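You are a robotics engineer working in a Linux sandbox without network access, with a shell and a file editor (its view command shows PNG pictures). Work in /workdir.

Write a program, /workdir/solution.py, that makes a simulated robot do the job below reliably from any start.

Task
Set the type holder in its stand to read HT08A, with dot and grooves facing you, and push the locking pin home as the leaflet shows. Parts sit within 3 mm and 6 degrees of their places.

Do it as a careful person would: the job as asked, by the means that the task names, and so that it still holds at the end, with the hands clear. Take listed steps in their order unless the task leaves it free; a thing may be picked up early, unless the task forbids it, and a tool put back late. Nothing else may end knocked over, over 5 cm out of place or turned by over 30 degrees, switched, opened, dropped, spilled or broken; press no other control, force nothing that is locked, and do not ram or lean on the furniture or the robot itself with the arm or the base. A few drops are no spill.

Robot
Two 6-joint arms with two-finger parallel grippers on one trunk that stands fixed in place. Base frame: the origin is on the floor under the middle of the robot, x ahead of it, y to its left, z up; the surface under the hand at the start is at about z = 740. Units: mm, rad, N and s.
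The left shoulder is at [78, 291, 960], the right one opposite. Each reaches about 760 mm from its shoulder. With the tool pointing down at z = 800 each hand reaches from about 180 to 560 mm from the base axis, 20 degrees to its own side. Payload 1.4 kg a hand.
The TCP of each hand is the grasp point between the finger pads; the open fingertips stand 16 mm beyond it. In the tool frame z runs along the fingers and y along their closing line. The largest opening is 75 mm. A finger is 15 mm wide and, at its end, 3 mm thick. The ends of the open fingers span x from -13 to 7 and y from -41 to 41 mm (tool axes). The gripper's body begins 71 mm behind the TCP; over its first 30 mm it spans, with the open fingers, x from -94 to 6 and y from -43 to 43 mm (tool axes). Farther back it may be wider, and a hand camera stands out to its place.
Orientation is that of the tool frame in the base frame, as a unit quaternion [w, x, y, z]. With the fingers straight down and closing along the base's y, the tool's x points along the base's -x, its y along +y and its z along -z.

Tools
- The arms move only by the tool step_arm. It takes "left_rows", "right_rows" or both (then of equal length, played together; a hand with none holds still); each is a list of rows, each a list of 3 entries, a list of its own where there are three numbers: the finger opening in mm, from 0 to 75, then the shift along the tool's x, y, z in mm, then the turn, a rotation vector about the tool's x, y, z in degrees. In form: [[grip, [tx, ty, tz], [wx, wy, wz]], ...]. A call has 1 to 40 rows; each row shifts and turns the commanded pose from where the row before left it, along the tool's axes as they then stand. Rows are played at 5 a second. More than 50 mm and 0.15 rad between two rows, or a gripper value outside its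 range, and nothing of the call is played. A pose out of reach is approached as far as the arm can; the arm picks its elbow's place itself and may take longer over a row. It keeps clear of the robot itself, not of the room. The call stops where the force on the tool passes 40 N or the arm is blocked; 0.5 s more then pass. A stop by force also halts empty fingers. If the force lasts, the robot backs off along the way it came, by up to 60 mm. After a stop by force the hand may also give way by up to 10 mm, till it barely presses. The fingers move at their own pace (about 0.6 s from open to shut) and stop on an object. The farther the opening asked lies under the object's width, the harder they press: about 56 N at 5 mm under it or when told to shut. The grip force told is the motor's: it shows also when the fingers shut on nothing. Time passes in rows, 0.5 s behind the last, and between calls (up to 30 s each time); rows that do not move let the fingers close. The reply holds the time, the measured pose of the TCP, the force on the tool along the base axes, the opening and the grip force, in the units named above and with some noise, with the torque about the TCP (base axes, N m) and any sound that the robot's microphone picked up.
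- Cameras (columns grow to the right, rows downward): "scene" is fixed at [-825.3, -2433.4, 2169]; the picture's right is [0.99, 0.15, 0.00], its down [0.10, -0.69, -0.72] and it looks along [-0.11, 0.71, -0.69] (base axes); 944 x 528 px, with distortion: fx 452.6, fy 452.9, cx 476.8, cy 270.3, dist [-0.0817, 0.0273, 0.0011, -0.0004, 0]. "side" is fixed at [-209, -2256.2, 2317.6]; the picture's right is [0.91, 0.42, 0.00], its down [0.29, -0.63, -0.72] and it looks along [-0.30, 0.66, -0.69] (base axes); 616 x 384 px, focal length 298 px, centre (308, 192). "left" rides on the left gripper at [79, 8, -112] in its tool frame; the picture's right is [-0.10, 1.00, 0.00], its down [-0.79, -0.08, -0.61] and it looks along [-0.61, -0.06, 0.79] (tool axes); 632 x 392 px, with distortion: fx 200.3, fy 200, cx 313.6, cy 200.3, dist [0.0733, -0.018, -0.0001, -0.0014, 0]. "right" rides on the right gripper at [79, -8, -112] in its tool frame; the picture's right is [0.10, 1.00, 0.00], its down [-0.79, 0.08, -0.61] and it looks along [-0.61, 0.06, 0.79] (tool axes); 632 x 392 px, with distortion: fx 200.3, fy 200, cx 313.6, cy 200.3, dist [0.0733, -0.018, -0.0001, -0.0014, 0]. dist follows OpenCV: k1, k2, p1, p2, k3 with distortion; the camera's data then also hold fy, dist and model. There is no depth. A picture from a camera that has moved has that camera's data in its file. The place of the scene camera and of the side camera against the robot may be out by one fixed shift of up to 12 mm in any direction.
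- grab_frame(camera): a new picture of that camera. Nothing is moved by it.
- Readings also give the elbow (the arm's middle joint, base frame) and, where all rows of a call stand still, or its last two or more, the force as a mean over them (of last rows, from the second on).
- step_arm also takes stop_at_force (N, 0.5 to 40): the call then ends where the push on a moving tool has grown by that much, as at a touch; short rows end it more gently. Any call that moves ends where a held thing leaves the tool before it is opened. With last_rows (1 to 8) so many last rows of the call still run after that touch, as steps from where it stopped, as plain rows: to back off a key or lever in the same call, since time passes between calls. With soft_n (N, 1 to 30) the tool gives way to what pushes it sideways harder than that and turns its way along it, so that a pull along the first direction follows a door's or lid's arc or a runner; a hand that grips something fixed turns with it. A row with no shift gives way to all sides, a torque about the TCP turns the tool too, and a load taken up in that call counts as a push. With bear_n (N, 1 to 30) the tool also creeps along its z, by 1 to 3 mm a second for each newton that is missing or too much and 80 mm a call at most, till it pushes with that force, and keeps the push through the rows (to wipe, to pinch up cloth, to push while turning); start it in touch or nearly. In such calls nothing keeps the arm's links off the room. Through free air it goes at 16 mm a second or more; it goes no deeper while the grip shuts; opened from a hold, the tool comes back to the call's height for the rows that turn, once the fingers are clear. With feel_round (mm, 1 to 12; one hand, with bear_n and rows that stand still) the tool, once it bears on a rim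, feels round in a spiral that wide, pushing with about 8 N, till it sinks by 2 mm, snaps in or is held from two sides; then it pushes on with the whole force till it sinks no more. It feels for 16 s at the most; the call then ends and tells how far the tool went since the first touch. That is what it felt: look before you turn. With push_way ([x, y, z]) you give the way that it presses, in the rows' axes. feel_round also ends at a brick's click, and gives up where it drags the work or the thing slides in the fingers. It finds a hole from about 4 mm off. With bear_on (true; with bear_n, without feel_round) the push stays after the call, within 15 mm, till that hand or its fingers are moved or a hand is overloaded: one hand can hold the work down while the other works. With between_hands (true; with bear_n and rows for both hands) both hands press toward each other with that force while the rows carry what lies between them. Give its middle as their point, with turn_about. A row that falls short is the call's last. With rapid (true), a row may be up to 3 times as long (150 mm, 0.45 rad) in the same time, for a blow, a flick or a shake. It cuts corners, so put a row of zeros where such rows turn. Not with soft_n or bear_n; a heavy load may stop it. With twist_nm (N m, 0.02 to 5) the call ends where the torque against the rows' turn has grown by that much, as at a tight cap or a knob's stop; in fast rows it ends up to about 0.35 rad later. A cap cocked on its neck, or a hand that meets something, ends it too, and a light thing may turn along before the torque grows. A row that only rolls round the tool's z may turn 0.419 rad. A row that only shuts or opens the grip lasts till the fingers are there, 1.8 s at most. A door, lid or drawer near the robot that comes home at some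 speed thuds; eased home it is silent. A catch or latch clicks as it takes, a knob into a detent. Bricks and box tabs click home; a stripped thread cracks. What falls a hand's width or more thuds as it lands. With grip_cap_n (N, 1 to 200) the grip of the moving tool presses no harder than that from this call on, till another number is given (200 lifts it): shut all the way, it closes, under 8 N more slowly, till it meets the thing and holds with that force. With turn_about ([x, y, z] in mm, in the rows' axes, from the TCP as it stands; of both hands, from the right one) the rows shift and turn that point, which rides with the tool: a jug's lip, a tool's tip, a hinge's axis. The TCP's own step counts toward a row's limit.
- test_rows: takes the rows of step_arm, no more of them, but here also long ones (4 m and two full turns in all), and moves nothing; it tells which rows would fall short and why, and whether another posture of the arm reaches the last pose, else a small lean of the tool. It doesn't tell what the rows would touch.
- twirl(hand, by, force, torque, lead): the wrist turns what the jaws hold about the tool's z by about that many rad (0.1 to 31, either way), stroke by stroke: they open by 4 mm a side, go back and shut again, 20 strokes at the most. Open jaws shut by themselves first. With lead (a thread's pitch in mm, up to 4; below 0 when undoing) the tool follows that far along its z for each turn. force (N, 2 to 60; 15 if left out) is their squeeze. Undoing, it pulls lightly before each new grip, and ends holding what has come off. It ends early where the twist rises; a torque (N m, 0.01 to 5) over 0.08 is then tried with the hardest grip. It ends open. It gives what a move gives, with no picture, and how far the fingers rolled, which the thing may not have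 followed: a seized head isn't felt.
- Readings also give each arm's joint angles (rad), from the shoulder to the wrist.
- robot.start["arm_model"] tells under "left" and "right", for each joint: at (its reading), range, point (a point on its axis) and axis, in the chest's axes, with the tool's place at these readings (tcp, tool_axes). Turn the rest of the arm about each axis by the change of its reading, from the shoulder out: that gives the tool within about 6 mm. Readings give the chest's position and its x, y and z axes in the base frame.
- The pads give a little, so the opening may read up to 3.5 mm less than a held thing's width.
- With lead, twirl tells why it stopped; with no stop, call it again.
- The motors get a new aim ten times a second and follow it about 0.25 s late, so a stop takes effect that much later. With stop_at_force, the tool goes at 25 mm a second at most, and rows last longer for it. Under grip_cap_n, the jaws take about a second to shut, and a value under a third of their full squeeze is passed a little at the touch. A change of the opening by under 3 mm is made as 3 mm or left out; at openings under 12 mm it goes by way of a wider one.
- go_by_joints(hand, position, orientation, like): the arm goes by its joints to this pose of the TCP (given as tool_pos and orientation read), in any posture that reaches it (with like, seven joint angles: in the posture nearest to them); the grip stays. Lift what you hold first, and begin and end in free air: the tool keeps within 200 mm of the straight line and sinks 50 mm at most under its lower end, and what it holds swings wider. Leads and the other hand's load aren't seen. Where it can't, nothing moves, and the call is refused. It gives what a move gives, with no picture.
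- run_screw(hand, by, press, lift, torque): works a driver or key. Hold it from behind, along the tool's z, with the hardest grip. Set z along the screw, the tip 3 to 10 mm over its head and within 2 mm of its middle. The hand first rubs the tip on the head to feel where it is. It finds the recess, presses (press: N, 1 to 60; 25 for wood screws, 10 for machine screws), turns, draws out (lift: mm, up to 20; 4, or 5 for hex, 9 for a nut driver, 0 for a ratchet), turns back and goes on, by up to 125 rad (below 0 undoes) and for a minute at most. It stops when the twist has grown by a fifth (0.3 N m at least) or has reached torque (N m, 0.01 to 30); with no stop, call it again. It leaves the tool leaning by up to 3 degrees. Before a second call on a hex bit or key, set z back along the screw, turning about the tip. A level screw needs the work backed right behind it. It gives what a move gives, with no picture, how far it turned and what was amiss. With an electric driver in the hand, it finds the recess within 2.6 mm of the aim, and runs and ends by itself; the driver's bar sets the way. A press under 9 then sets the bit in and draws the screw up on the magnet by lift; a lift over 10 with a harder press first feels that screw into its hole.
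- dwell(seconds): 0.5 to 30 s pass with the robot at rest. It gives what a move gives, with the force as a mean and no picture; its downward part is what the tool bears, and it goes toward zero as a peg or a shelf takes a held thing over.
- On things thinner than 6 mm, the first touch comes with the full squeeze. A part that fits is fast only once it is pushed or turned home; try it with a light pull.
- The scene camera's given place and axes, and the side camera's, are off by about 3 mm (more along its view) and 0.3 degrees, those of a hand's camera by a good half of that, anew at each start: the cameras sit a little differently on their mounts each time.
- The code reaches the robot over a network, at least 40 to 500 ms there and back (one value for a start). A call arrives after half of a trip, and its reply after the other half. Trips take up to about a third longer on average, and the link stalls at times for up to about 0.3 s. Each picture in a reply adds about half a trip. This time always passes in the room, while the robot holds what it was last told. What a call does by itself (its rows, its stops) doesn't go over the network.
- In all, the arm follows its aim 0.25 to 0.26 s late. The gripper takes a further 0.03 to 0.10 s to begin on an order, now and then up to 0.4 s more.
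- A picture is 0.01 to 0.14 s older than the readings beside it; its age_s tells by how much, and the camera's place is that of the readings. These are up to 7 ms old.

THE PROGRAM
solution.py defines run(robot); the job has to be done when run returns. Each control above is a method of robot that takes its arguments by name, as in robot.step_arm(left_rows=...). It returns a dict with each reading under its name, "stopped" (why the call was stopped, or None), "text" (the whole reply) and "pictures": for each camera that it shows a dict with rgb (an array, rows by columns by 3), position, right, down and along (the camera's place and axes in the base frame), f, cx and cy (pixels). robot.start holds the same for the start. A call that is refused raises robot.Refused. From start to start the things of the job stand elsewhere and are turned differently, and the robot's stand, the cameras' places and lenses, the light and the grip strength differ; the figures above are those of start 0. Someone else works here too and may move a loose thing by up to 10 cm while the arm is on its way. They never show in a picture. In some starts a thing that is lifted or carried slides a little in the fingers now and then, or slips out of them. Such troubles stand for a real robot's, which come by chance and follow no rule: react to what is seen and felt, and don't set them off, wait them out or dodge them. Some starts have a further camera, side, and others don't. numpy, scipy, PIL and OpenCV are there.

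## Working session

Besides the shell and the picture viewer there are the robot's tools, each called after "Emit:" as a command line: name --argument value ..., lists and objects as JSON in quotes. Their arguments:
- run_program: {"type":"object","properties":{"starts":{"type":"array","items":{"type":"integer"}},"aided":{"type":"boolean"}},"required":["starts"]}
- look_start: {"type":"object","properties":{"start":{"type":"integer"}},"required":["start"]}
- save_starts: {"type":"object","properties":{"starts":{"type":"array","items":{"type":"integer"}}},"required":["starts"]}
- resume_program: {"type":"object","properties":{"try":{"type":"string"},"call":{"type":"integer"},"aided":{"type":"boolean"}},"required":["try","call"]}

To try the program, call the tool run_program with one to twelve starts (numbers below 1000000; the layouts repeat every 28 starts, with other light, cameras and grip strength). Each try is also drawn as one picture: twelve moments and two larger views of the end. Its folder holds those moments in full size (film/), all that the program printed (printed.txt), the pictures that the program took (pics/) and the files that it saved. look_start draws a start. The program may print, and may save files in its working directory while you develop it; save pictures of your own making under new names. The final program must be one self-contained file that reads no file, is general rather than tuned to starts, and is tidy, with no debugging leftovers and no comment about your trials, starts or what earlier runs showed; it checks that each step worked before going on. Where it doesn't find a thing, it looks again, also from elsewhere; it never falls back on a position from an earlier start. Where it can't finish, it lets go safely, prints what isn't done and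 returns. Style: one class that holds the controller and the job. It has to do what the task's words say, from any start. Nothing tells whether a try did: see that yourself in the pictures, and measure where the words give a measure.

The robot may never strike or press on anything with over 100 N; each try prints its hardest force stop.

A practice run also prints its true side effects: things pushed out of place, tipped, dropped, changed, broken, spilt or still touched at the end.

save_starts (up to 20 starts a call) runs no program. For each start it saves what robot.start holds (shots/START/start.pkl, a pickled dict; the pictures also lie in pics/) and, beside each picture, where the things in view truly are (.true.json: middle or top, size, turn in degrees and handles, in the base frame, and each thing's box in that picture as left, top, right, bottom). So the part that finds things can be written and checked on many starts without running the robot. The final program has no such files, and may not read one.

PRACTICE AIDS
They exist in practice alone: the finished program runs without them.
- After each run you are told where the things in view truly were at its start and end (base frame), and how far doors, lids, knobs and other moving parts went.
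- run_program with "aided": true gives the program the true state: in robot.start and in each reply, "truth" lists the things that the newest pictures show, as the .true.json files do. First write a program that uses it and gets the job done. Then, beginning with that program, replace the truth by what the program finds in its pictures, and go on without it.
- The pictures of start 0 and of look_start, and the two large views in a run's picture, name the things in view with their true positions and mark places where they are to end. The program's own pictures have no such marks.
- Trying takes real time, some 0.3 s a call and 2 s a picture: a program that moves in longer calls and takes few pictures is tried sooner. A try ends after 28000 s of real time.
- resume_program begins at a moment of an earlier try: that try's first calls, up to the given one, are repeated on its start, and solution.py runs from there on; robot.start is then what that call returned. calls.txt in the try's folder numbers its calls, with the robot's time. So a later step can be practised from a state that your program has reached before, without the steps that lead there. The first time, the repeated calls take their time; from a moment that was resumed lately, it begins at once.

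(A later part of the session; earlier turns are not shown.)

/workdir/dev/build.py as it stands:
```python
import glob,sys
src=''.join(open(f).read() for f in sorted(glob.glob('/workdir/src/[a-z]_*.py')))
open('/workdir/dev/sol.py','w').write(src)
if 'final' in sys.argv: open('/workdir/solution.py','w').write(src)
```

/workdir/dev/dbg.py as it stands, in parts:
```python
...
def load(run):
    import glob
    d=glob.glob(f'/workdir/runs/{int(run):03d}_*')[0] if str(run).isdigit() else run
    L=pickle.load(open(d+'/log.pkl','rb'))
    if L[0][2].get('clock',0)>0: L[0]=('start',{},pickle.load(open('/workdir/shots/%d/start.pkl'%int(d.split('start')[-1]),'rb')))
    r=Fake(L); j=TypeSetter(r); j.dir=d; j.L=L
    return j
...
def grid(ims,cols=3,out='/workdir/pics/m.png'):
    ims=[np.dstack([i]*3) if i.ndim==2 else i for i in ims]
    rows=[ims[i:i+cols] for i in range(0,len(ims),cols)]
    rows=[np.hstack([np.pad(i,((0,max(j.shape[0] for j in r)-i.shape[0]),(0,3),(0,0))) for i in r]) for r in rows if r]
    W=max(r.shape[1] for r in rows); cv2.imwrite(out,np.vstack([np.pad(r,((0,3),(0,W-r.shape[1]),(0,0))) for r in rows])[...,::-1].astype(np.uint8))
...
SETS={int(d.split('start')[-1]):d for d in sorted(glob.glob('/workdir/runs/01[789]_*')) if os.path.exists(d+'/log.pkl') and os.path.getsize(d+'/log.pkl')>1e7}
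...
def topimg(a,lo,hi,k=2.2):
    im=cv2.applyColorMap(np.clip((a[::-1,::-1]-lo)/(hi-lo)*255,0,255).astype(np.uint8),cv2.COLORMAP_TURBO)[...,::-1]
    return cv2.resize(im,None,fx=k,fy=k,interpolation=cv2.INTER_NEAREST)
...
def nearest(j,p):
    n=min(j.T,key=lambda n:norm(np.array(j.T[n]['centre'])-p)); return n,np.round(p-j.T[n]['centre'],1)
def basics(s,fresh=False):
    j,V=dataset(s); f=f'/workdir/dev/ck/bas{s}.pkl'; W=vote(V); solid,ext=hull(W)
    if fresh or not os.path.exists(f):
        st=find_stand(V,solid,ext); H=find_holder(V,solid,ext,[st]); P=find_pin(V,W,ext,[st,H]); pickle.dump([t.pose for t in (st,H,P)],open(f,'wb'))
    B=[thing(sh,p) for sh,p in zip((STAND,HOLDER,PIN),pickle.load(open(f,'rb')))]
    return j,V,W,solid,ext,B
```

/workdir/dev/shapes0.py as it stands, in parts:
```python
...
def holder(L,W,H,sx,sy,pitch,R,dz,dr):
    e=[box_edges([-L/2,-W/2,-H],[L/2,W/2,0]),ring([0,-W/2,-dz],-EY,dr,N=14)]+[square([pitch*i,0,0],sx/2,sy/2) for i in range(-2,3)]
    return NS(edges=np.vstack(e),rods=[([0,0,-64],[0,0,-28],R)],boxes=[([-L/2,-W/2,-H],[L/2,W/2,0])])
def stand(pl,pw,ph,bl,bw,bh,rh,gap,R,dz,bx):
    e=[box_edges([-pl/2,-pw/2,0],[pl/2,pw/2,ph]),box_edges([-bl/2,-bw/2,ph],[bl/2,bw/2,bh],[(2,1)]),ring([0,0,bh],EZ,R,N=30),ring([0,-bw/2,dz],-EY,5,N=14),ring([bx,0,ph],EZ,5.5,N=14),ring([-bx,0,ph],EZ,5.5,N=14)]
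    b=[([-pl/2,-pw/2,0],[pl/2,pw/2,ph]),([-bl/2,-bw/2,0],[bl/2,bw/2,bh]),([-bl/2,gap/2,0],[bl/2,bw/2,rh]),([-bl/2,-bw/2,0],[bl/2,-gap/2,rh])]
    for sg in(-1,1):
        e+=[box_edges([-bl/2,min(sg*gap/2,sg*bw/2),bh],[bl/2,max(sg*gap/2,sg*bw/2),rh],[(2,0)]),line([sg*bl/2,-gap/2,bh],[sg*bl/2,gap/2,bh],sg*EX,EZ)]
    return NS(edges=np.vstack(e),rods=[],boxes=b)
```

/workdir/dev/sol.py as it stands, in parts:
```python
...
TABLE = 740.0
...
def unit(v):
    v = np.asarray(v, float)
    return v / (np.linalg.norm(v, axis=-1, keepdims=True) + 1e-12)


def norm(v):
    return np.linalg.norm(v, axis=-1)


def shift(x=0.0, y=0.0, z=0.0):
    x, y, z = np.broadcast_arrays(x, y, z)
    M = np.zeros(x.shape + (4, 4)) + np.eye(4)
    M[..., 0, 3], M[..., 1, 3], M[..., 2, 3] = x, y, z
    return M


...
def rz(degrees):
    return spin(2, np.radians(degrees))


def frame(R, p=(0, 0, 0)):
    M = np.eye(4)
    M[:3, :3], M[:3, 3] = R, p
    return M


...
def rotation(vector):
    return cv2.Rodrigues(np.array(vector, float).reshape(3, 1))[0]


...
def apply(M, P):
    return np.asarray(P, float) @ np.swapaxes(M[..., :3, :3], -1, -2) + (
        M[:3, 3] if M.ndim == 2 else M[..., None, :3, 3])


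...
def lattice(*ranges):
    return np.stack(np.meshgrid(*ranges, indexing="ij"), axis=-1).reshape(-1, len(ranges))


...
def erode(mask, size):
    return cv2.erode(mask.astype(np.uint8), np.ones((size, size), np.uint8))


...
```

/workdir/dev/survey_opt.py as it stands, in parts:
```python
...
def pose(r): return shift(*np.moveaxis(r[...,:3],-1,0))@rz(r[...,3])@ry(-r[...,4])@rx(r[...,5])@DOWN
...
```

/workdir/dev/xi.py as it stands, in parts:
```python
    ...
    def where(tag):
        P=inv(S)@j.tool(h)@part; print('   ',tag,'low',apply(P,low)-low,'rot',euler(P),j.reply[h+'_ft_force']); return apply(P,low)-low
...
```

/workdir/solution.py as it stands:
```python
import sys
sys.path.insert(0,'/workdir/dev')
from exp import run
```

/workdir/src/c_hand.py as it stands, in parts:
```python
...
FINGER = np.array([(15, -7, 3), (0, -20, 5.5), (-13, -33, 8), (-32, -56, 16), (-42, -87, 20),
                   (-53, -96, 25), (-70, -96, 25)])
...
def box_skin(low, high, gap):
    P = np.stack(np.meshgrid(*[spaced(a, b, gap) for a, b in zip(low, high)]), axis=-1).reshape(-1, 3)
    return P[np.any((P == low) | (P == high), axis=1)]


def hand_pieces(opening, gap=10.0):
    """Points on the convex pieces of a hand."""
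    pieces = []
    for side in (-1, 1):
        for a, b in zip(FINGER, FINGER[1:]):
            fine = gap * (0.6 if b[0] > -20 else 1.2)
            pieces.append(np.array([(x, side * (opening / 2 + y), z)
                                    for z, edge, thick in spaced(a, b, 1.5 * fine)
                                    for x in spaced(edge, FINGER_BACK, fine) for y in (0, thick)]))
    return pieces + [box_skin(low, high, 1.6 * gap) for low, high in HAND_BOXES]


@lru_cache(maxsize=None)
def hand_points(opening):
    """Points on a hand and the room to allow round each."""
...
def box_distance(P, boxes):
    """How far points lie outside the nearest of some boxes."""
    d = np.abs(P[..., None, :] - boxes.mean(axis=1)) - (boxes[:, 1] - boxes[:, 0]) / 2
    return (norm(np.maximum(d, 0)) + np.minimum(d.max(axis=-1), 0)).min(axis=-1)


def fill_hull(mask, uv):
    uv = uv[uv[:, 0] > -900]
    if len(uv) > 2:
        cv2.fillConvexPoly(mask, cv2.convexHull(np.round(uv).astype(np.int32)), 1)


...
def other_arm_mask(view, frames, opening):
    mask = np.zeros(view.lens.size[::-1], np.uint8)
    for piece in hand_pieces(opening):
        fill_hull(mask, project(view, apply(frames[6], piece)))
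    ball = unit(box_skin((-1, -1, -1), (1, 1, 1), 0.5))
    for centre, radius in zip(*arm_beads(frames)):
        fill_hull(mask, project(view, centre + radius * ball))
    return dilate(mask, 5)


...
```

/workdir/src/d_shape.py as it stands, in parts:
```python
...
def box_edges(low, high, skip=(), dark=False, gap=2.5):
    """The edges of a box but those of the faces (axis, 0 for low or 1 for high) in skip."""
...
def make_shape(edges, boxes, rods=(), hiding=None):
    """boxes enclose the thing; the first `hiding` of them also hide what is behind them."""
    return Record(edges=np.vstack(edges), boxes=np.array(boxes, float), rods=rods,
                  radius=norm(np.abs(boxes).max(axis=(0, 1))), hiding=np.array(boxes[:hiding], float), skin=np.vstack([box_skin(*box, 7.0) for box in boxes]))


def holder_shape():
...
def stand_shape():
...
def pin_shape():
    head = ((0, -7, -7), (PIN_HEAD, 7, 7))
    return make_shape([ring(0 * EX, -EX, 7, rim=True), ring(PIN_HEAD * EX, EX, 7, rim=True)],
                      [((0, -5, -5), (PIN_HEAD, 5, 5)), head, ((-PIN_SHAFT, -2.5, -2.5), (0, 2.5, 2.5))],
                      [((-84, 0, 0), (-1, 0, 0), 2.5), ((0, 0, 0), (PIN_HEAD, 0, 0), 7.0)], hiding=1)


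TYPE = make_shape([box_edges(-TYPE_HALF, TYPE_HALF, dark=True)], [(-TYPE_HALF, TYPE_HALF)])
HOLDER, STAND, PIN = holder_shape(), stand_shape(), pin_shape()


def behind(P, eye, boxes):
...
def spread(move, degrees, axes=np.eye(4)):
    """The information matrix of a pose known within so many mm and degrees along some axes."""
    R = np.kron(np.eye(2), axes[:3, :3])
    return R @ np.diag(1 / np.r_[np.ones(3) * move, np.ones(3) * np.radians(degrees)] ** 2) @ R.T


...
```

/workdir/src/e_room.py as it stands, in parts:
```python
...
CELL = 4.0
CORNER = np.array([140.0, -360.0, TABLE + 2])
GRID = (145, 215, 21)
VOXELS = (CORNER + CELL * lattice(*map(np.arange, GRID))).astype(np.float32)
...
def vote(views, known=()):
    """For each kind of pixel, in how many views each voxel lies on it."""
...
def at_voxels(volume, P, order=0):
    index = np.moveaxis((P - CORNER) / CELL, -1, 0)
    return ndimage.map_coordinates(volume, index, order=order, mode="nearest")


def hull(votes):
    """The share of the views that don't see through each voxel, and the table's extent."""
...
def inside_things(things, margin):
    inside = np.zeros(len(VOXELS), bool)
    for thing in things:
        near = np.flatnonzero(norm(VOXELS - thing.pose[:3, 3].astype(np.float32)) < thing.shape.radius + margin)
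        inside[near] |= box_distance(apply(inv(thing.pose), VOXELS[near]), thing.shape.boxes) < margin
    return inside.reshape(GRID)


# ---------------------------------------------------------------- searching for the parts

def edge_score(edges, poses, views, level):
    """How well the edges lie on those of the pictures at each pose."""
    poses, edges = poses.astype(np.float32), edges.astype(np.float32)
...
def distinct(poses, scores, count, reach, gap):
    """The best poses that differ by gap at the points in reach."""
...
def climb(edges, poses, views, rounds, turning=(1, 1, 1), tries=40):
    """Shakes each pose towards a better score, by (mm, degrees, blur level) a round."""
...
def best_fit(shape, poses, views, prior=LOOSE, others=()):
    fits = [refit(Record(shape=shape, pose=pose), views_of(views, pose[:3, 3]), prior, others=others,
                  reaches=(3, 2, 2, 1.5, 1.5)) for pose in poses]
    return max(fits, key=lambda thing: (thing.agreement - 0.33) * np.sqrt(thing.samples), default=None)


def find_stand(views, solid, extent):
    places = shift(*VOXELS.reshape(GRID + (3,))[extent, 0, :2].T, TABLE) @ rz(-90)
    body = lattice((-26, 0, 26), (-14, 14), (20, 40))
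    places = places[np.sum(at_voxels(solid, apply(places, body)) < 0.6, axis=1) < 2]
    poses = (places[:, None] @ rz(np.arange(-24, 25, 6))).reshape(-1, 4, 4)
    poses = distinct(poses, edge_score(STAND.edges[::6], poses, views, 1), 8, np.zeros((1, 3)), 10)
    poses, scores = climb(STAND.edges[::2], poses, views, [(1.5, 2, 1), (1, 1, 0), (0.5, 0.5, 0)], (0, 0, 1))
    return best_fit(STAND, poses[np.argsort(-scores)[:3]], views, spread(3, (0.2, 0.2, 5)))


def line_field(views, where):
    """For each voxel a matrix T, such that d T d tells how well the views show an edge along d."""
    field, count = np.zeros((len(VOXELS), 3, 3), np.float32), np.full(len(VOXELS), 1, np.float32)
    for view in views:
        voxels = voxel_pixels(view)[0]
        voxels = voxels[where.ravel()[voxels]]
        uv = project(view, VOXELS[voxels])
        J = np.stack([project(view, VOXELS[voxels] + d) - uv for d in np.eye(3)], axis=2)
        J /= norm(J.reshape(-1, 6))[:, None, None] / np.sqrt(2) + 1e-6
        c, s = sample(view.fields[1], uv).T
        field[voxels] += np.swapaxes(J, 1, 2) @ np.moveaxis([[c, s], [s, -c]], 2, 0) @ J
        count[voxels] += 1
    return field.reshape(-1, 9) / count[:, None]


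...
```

View /workdir/pics/m.png

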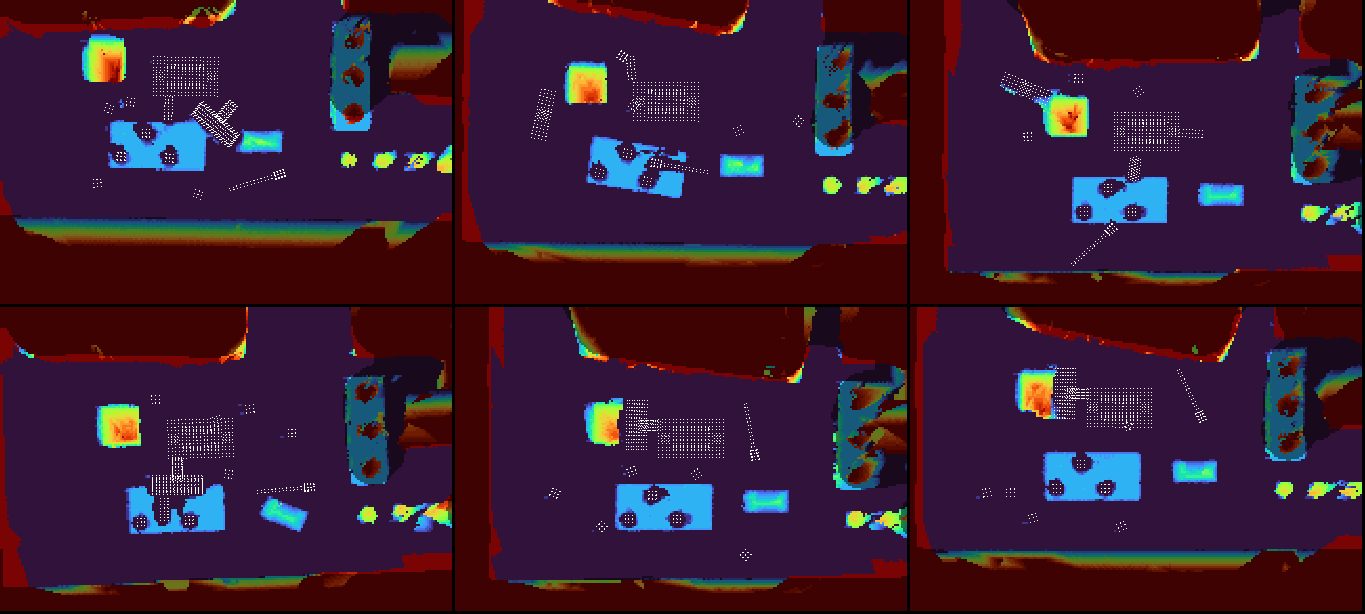

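View /workdir/pics/m1.png

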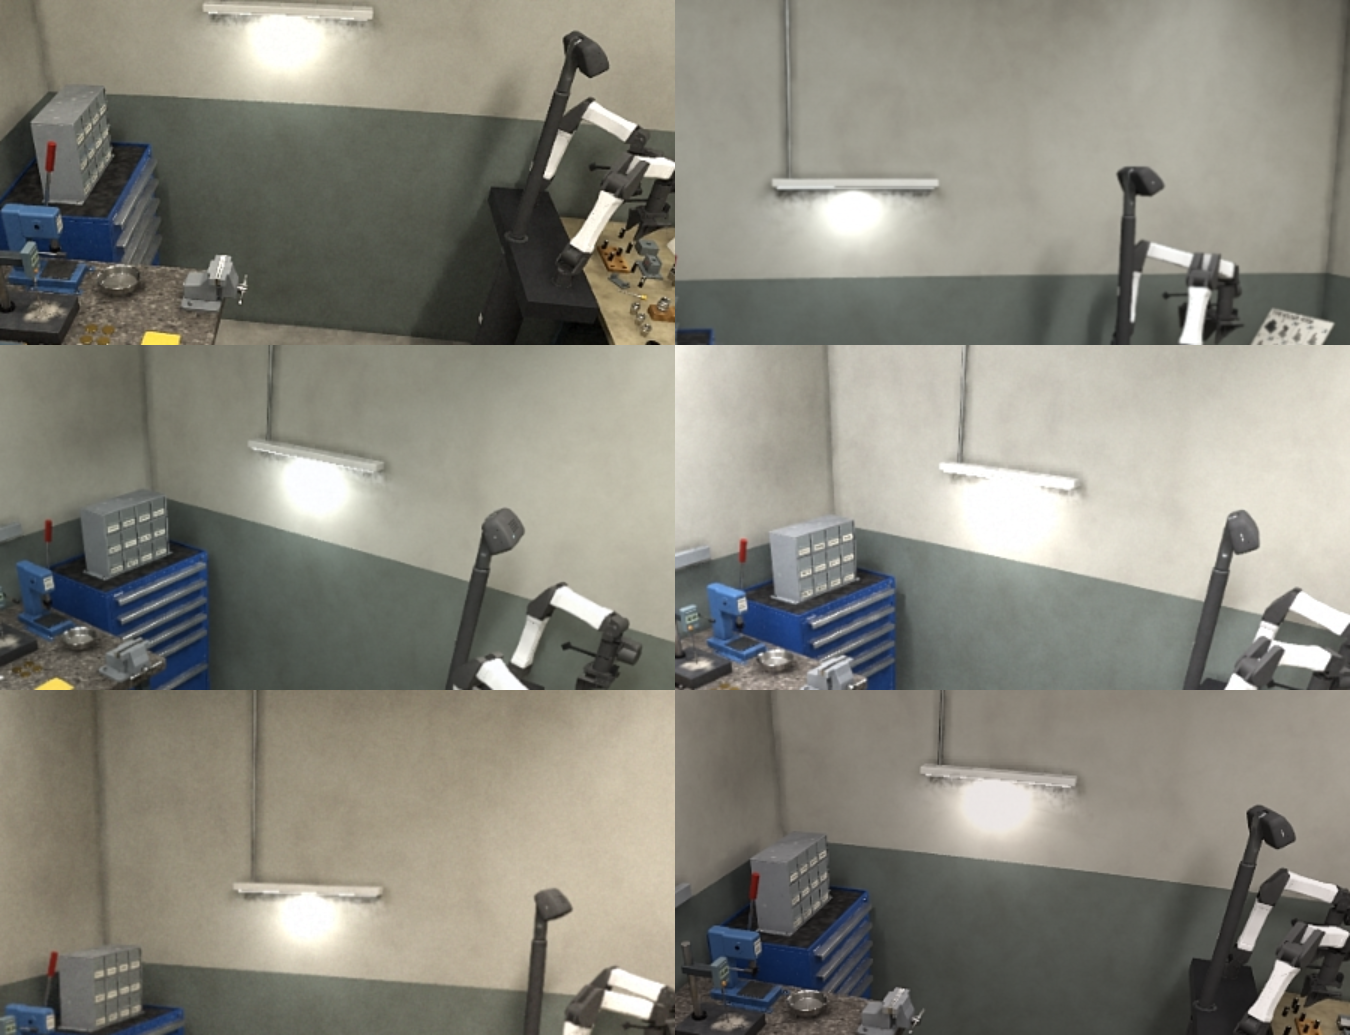

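```bash
cd /workdir; python3 - <<'EOF'
p='/workdir/src/d_shape.py'; s=open(p).read()
s=s.replace('''    return Record(edges=np.vstack(edges), boxes=np.array(boxes, float), rods=rods,
                  radius=norm(np.abs(boxes).max(axis=(0, 1))), hiding=np.array(boxes[:hiding], float), skin=np.vstack([box_skin(*box, 7.0) for box in boxes]))
''','''    return Record(edges=np.vstack(edges), boxes=np.array(boxes, float), hiding=np.array(boxes[:hiding], float),
                  rods=rods, radius=norm(np.abs(boxes).max(axis=(0, 1))),
                  skin=np.vstack([box_skin(*box, 7.0) for box in boxes]))


def block_shape(length, depth, height):
    box = (-length / 2, -depth / 2, 0), (length / 2, depth / 2, height)
    return make_shape([box_edges(*box, [(2, 0)], gap=4)], [box])
''')
s=s.replace('''HOLDER, STAND, PIN = holder_shape(), stand_shape(), pin_shape()
''','''HOLDER, STAND, PIN = holder_shape(), stand_shape(), pin_shape()
TYPE_BLOCK, HOLDER_BLOCK = block_shape(176, 84, 16), block_shape(68, 68, 38)
''')
open(p,'w').write(s)
p='/workdir/src/e_room.py'; s=open(p).read()
a=s.index("def find_stand"); b=s.index("def line_field")
s=s[:a]+'''def find_fixture(shape, views, solid, extent, turn, others=()):
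    """Finds a thing that stands on the table, turned by up to so many degrees from facing the robot."""
    low, high = max(shape.boxes, key=lambda box: box[1, 2] * np.prod(box[1] - box[0]))
    inner = (low + high) / 2 + (high - low) * lattice((-0.35, 0, 0.35), (-0.3, 0.3), (-0.2, 0.25))
    places = shift(*VOXELS.reshape(GRID + (3,))[extent, 0, :2].T, TABLE) @ rz(-90)
    places = places[np.sum(at_voxels(solid * ~inside_things(others, 0), apply(places, inner)) < 0.6, axis=1) < 2]
    if not len(places):
        return None
    poses = (places[:, None] @ rz(np.arange(-turn, turn + 1, 5))).reshape(-1, 4, 4)
    poses = distinct(poses, edge_score(shape.edges[::6], poses, views, 1), 8, np.zeros((1, 3)), 10)
    poses, scores = climb(shape.edges[::2], poses, views, [(1.5, 2, 1), (1, 1, 0), (0.5, 0.5, 0)], (0, 0, 1))
    return best_fit(shape, poses[np.argsort(-scores)[:3]], views, spread(3, (0.2, 0.2, 5)), others)


'''+s[b:]
s=s.replace('''

# ---------------------------------------------------------------- searching for the parts
''','''

def map_room(views, things, stand):
    """What is in the way besides the known things: low clutter, the leaflets and the wall."""
    solid, extent = hull(vote(views, things))
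    filled = (solid > 0.83) | inside_things(things, 0)
    layers = np.argmax(np.pad(np.cumsum(np.where(filled, 1, -1.5), axis=2), ((0, 0), (0, 0), (1, 0))), axis=2)
    x, y, _ = np.moveaxis(VOXELS.reshape(GRID + (3,))[..., 0, :], 2, 0)
    free = extent & (layers < 3)
    wall = np.median(np.max(y * free, axis=1)[free.any(axis=1)])
    before_table = (np.cumsum(free, axis=0) == 0) & (y > stand.pose[1, 3] - 250)
    layers[before_table | (y > wall - 12) | inside_things(things, 6).any(axis=2)] = 0
    layers = np.where(layers < GRID[2], layers, np.where(x > stand.pose[0, 3] + 130, 99, GRID[2] + 3))
    layers = ndimage.grey_opening(layers, 2)
    distance = CELL * (ndimage.distance_transform_edt(np.arange(52) >= layers[..., None]) - 0.5)
    return Record(distance=distance.astype(np.float32), wall=wall, table=erode(extent & ~before_table, 3) > 0)


def room_distance(room, P):
    return np.minimum(at_voxels(room.distance, P, 1), np.minimum(P[..., 2] - TABLE, room.wall - P[..., 1]))


# ---------------------------------------------------------------- searching for the parts
''')
open(p,'w').write(s)
EOF
python3 dev/build.py; cd dev; sed -i 's/find_stand(V,solid,ext)/find_fixture(STAND,V,solid,ext,25)/' dbg.py; cat > tmp4.py <<'EOF'
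from dbg import *
ims=[]
for s in SETS:
    j,V,W,solid,ext,B=basics(s); F=[T for T in pickle.load(open(f'ck/types{s}.pkl','rb')) if T.evidence>18 or T.agreement>.6]
    t=time.time(); st=find_fixture(STAND,V,solid,ext,25); tb=find_fixture(TYPE_BLOCK,V,solid,ext,25,B[:1]); hb=find_fixture(HOLDER_BLOCK,V,solid,ext,45,B[:2]); t1=time.time()
    K=B+F+[tb,hb]; room=map_room(V,K,B[0]); print(s,round(t1-t,1),round(time.time()-t1,1),norm(st.pose[:3,3]-B[0].pose[:3,3]).round(1),[(round(b.agreement,2),nearest(j,b.pose[:3,3])) for b in (tb,hb)],room.wall)
    h=(room.distance<0).sum(2)*4.
    im=topimg(h,0,120,2.1); e=topimg(room.table*1.,0,1,2.1)[...,0]<100
    im[e]//=2
    for T in K:
        for p in apply(T.pose,T.shape.skin): 
            a,b=((GRID[0]-.5-(p[0]-CORNER[0])/4)*2.1),((GRID[1]-.5-(p[1]-CORNER[1])/4)*2.1); im[int(a),int(b)]=255
    ims.append(im)
grid(ims,3)
EOF
python3 tmp4.py
```

```text
4 2.0 0.8 0.0 [(np.float64(0.54), ('type block', array([ -2.9,  -2. , -10.7]))), (np.float64(0.65), ('holder block', array([ -3.5,  -1.7, -20.2])))] 428.0
7 1.6 0.8 0.0 [(np.float64(0.73), ('type block', array([ 2.2, -3.5, -9.3]))), (np.float64(0.72), ('holder block', array([  3.4,  -4.7, -20.3])))] 496.0
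14 1.9 0.8 0.0 [(np.float64(0.45), ('type block', array([ -2.5,  -2.8, -11.7]))), (np.float64(0.65), ('holder block', array([ -2.1,  -3.2, -21.4])))] 424.0
20 2.1 0.8 0.0 [(np.float64(0.65), ('type block', array([-5.3, 11.1, -9.2]))), (np.float64(0.76), ('holder block', array([ -8.3,  17.2, -19.7])))] 484.0
25 1.9 0.7 0.0 [(np.float64(0.67), ('type block', array([  5.4,  -0.8, -10. ]))), (np.float64(0.76), ('holder block', array([  5.7,  -1. , -20.1])))] 472.0
3 1.6 0.7 0.0 [(np.float64(0.73), ('type block', array([-1. , -6.1, -8.8]))), (np.float64(0.74), ('holder block', array([  1.3,  -7.7, -20.2])))] 420.0
6 1.8 0.8 0.0 [(np.float64(0.48), ('type block', array([  3.5,   0.3, -10.6]))), (np.float64(0.56), ('holder block', array([  2.4,   0.1, -20.9])))] 428.0
8 1.7 0.8 0.0 [(np.float64(0.71), ('type block', array([ 4.2, -3.2, -8.9]))), (np.float64(0.72), ('holder block', array([  6.6,  -4.1, -20.4])))] 468.0
9 1.5 0.8 0.0 [(np.float64(0.63), ('type block', array([-4.6,  5.7, -8.4]))), (np.float64(0.7), ('holder block', array([ -3.7,   8.6, -19.5])))] 484.0
```

View /workdir/pics/m.png

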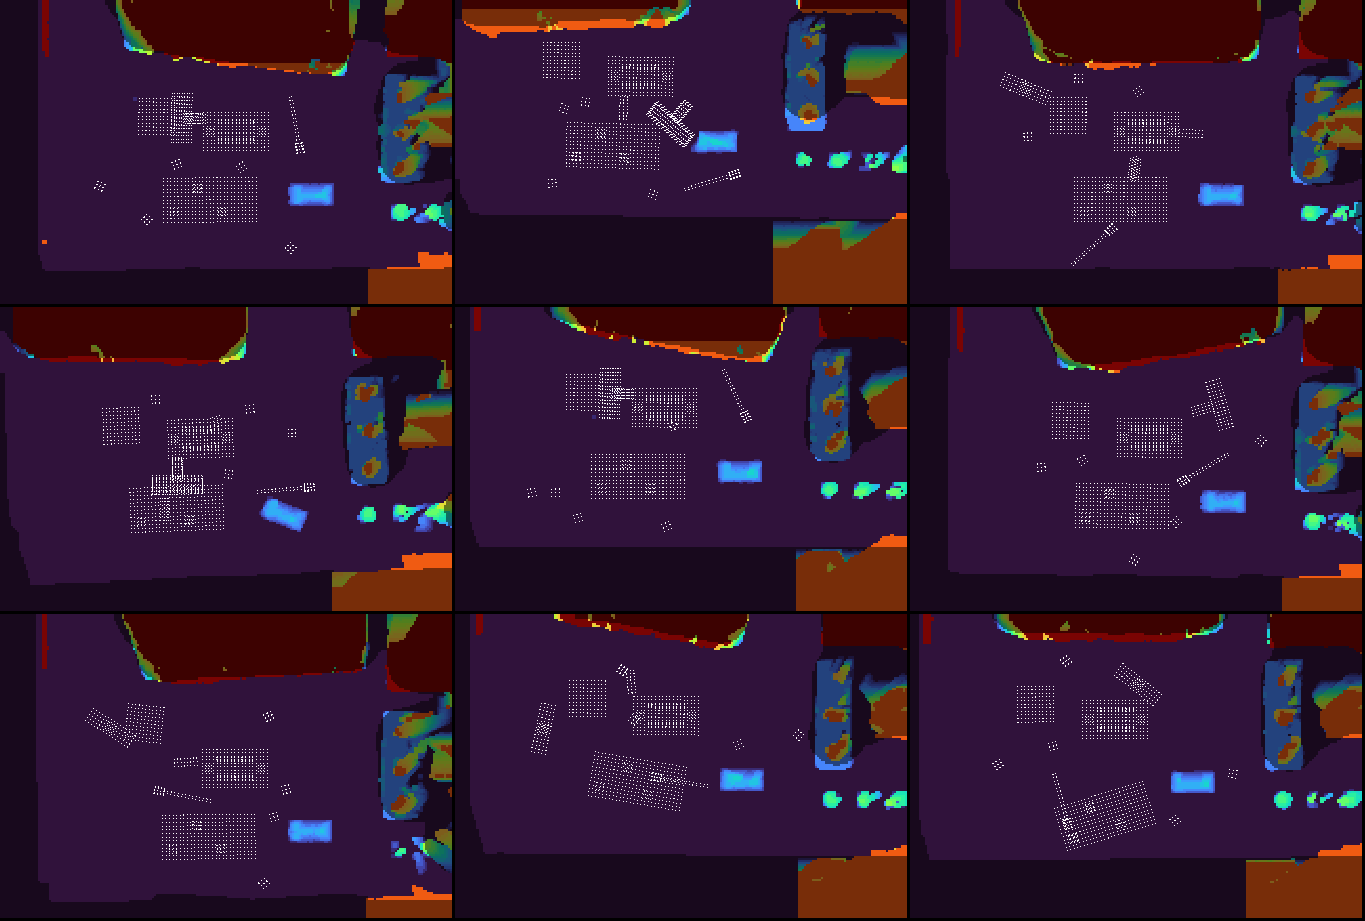

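```bash
cd /workdir; python3 - <<'EOF'
p='/workdir/src/e_room.py'; s=open(p).read()
s=s.replace('''    before_table = (np.cumsum(free, axis=0) == 0) & (y > stand.pose[1, 3] - 250)
''','''    front = np.median(x[free.argmax(axis=0), 0][free.any(axis=0)])
    before_table = (np.cumsum(free, axis=0) == 0) & (x < front + 25)
''')
open(p,'w').write(s)
p='/workdir/src/c_hand.py'; s=open(p).read()
s=s.replace('''def hand_pieces(opening, gap=10.0):''','''@lru_cache(maxsize=None)
def hand_pieces(opening, gap=10.0):''')
s=s.replace("for piece in hand_pieces(opening):\n        fill_hull(mask, project","for piece in hand_pieces(round(opening)):\n        fill_hull(mask, project")
open(p,'w').write(s)
EOF
cat > src/g_hold.py <<'EOF'


# ---------------------------------------------------------------- ways to hold and seat the parts

PAD = 10.0  # from the TCP to the middle of a fingertip's pad
PAD_POINTS = np.array([(x, 0, z) for z in range(14, -14, -2) for x in range(6, -34, -2)
                       if x > np.interp(-z, -FINGER[:, 0], FINGER[:, 1])], float)


def grasps_on(box, turns, across, along, weight, centre):
    """Tool poses that pinch a box along the y axis of each turn, and what each costs for a weak hold."""
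    x, z, pitch = lattice(across, along, np.arange(-180, 180, 10)).T
    tools = (shift(*box.mean(axis=0)) @ turns[:, None] @ shift(x, 0, z) @ ry(pitch) @ shift(z=-PAD)).reshape(-1, 4, 4)
    touching = box_distance(apply(tools, PAD_POINTS), box[None]) < 0
    tools, touching = tools[touching.sum(axis=1) > 16], touching[touching.sum(axis=1) > 16]
    share = touching / touching.sum(axis=1, keepdims=True)
    middle = share @ PAD_POINTS
    patch = np.sum(share * norm(PAD_POINTS - middle[:, None]), axis=1)
    lever = norm((apply(inv(tools), [centre])[:, 0] - middle)[:, ::2])
    return tools, (10 + 0.15 * weight * lever) / patch + 0.1 * np.abs(middle[:, 0] + 2)


def equip(shape, width, weight, centre, holds, rests):
    """Adds to a shape its grasps and its poses of rest on a table, with their costs."""
    shape.width, shape.weight, shape.centre = width, weight, np.array(centre, float)
    shape.grasps, shape.costs = map(np.concatenate, zip(*[grasps_on(*hold, weight, centre) for hold in holds]))
    shape.rests = [(shift(z=-apply(turn, shape.skin)[:, 2].min()) @ turn @ shift(*-shape.centre * [1, 1, 0]), cost)
                   for turn, cost in rests]


equip(TYPE, 14.0, 0.6, (0, 0, 0),
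      [(TYPE.boxes[0], rz((0, 90, 180, 270)), (-3, 0, 3), (-12, 0, 6, 12, 16.5))],
      [(rx(0), 0), (rx(90), 2), (ry(90), 2)])
equip(HOLDER, 27.0, 4.6, (0, 0, -21),
      [(HOLDER.boxes[0], rz((0, 180)), (-32, -16, 0, 16, 32), (-7, 0)),
       (HOLDER.boxes[0], rx((-90, 90)), (-36, -28, -20, 20, 28, 36), (-6, 0, 6))],
      [(rx(0), 0.5), (ry(90), 1), (ry(-90), 1)])
equip(PIN, 14.0, 0.4, (-12, 0, 0),
      [(PIN.boxes[1], (rx((-20, 0, 20))[:, None] @ rz((0, 180))).reshape(-1, 4, 4), (-3, 0, 3), (0, 2, 4))],
      [(ry(-2.9), 0)])
PIN.costs += 3 * norm(PIN.grasps[:, 0, :3] + [np.cos(0.45), 0, np.sin(0.45)])


def holder_seat(stand):
    """A seat: the hole's mouth (z outward), the part's foot, and how the foot is led in."""
    return Record(hole=stand.pose @ shift(z=SEAT), foot=shift(z=-HOLDER_HEIGHT), depth=39.0, least=39.0, rolls=[0],
                  low=SHANK_RADIUS * EX, lean=9.0, bias=3.0, hover=25.0, press=3.0, slide=2.5, push=8.0)


def type_seat(holder, slot):
    return Record(hole=holder.pose @ shift((slot - 2) * SLOT_PITCH), foot=shift(z=-TYPE_HALF[2]), depth=SLOT_DEPTH,
                  least=8.0, rolls=[0], low=np.array([7.0, 7.0, 0]), lean=9.0, bias=3.5, hover=33.0,
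                  press=1.5, slide=1.5, push=4.0)


def pin_seat(holder):
    return Record(hole=holder.pose @ shift(*PIN_HOLE) @ ry(90), foot=shift(-PIN_SHAFT) @ ry(90), depth=PIN_SHAFT,
                  least=PIN_SHAFT - 6, rolls=[0, -20, 20], low=EX, lean=0.0, bias=0.0, hover=22.0,
                  press=2.0, slide=0.0, push=20.0)


def seat_pose(seat, height, aside=0.0, lean=0.0, roll=0.0):
    """The part's pose with its foot so far out of the hole, moved and leaning towards its low point."""
    way = unit(seat.low)
    return (seat.hole @ shift(*(seat.low + aside * way + height * EZ))
            @ frame(rotation(np.cross(EZ, way) * np.radians(lean))) @ shift(*-seat.low) @ rz(roll) @ inv(seat.foot))


def way_up(tools):
    """The steepest way up that the part between open fingers doesn't bar."""
    return unit(EZ - tools[..., :3, 1] * tools[..., 2:3, 1])


def moved(M, by):
    return shift(*np.moveaxis(by, -1, 0)) @ M
EOF
sed -n 1,77p dev/xb.py | head -40
```

```text
from dbg import *
import glob
class X(TypeSetter):
    verbose=True
    def ck(s,name):
        r=s.robot; V=s.views; s.robot=None; s.views=[]
        n=s.n0+len(r.log)-1
        s.nck=n; pickle.dump(s,open(f'/workdir/dev/ck/{s.reply["clock"]:.1f}.pkl','wb')); s.robot=r; s.views=V; print('CK',name,'call',n,'clock',s.reply['clock'])
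    def reach(s,h,M):
        m=solve_joints(s.arms[h],M)[1]
        if m<0.02: raise Trouble(f'unreachable {M[:3,3]} {m}')
    def jmove(s,h,M,hold=3):
        s.reach(h,M); a=s.joint_line(h,s.aim_angles(h),s.motor_angles(h,M)); return s.play(h,a+[a[-1]]*hold)
    def err(s,h,M):
        e=twist_between(M,s.tool(h)); return np.r_[e[:3],np.degrees(e[3:])]
    def settle(s,h,M,tol=.7,n=6):
        arm=s.arms[h]
        for i in range(n):
            e=s.err(h,M)
            if s.verbose: print('  settle',e,'cmd-q',np.degrees(s.aim_angles(h)-arm.q))
            if norm(e[:3])<tol and norm(e[3:])<.5: break
            q=s.aim_angles(h)+s.motor_angles(h,M)-arm.q
            s.play(h,s.joint_line(h,s.aim_angles(h),q,5)+[tool_pose(arm,q)]*2)
    def line(s,h,d,stride=10,hold=2,**kw):
        A=s.arms[h].aim; n=int(np.ceil(norm(np.array(d,float))/stride))
        return s.play(h,[shift(*(np.array(d)*min(i,n)/n))@A for i in range(1,n+1+hold)],**kw)
    def grip(s,h,g,n=1,**kw):
        s.arms[h].grip=g; return s.play(h,[s.arms[h].aim]*n,**kw)
    def truth(s,h,name=None):
        v=s.look(h); T={t['name']:t for t in s.robot.log[-1][2]['truth']}
        if name:
            t=T.get(name)
            if t: print('  truth',name,t['centre'],t['yaw'],t['tilt'])
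            return t
        return T
    def say(s,h,tag=''):
        o=s.reply; print(tag,'| stop',o['stopped'],'| tcp',s.tool(h)[:3,3],'F',o[h+'_ft_force'],'w',o[h+'_width'],o[h+'_grasp_force'],'t',o['clock'])
def begin(robot,err='/workdir/dev/err11.pkl'):
    r=Logged(robot)
    if robot.start.get('clock',0)>0:
```

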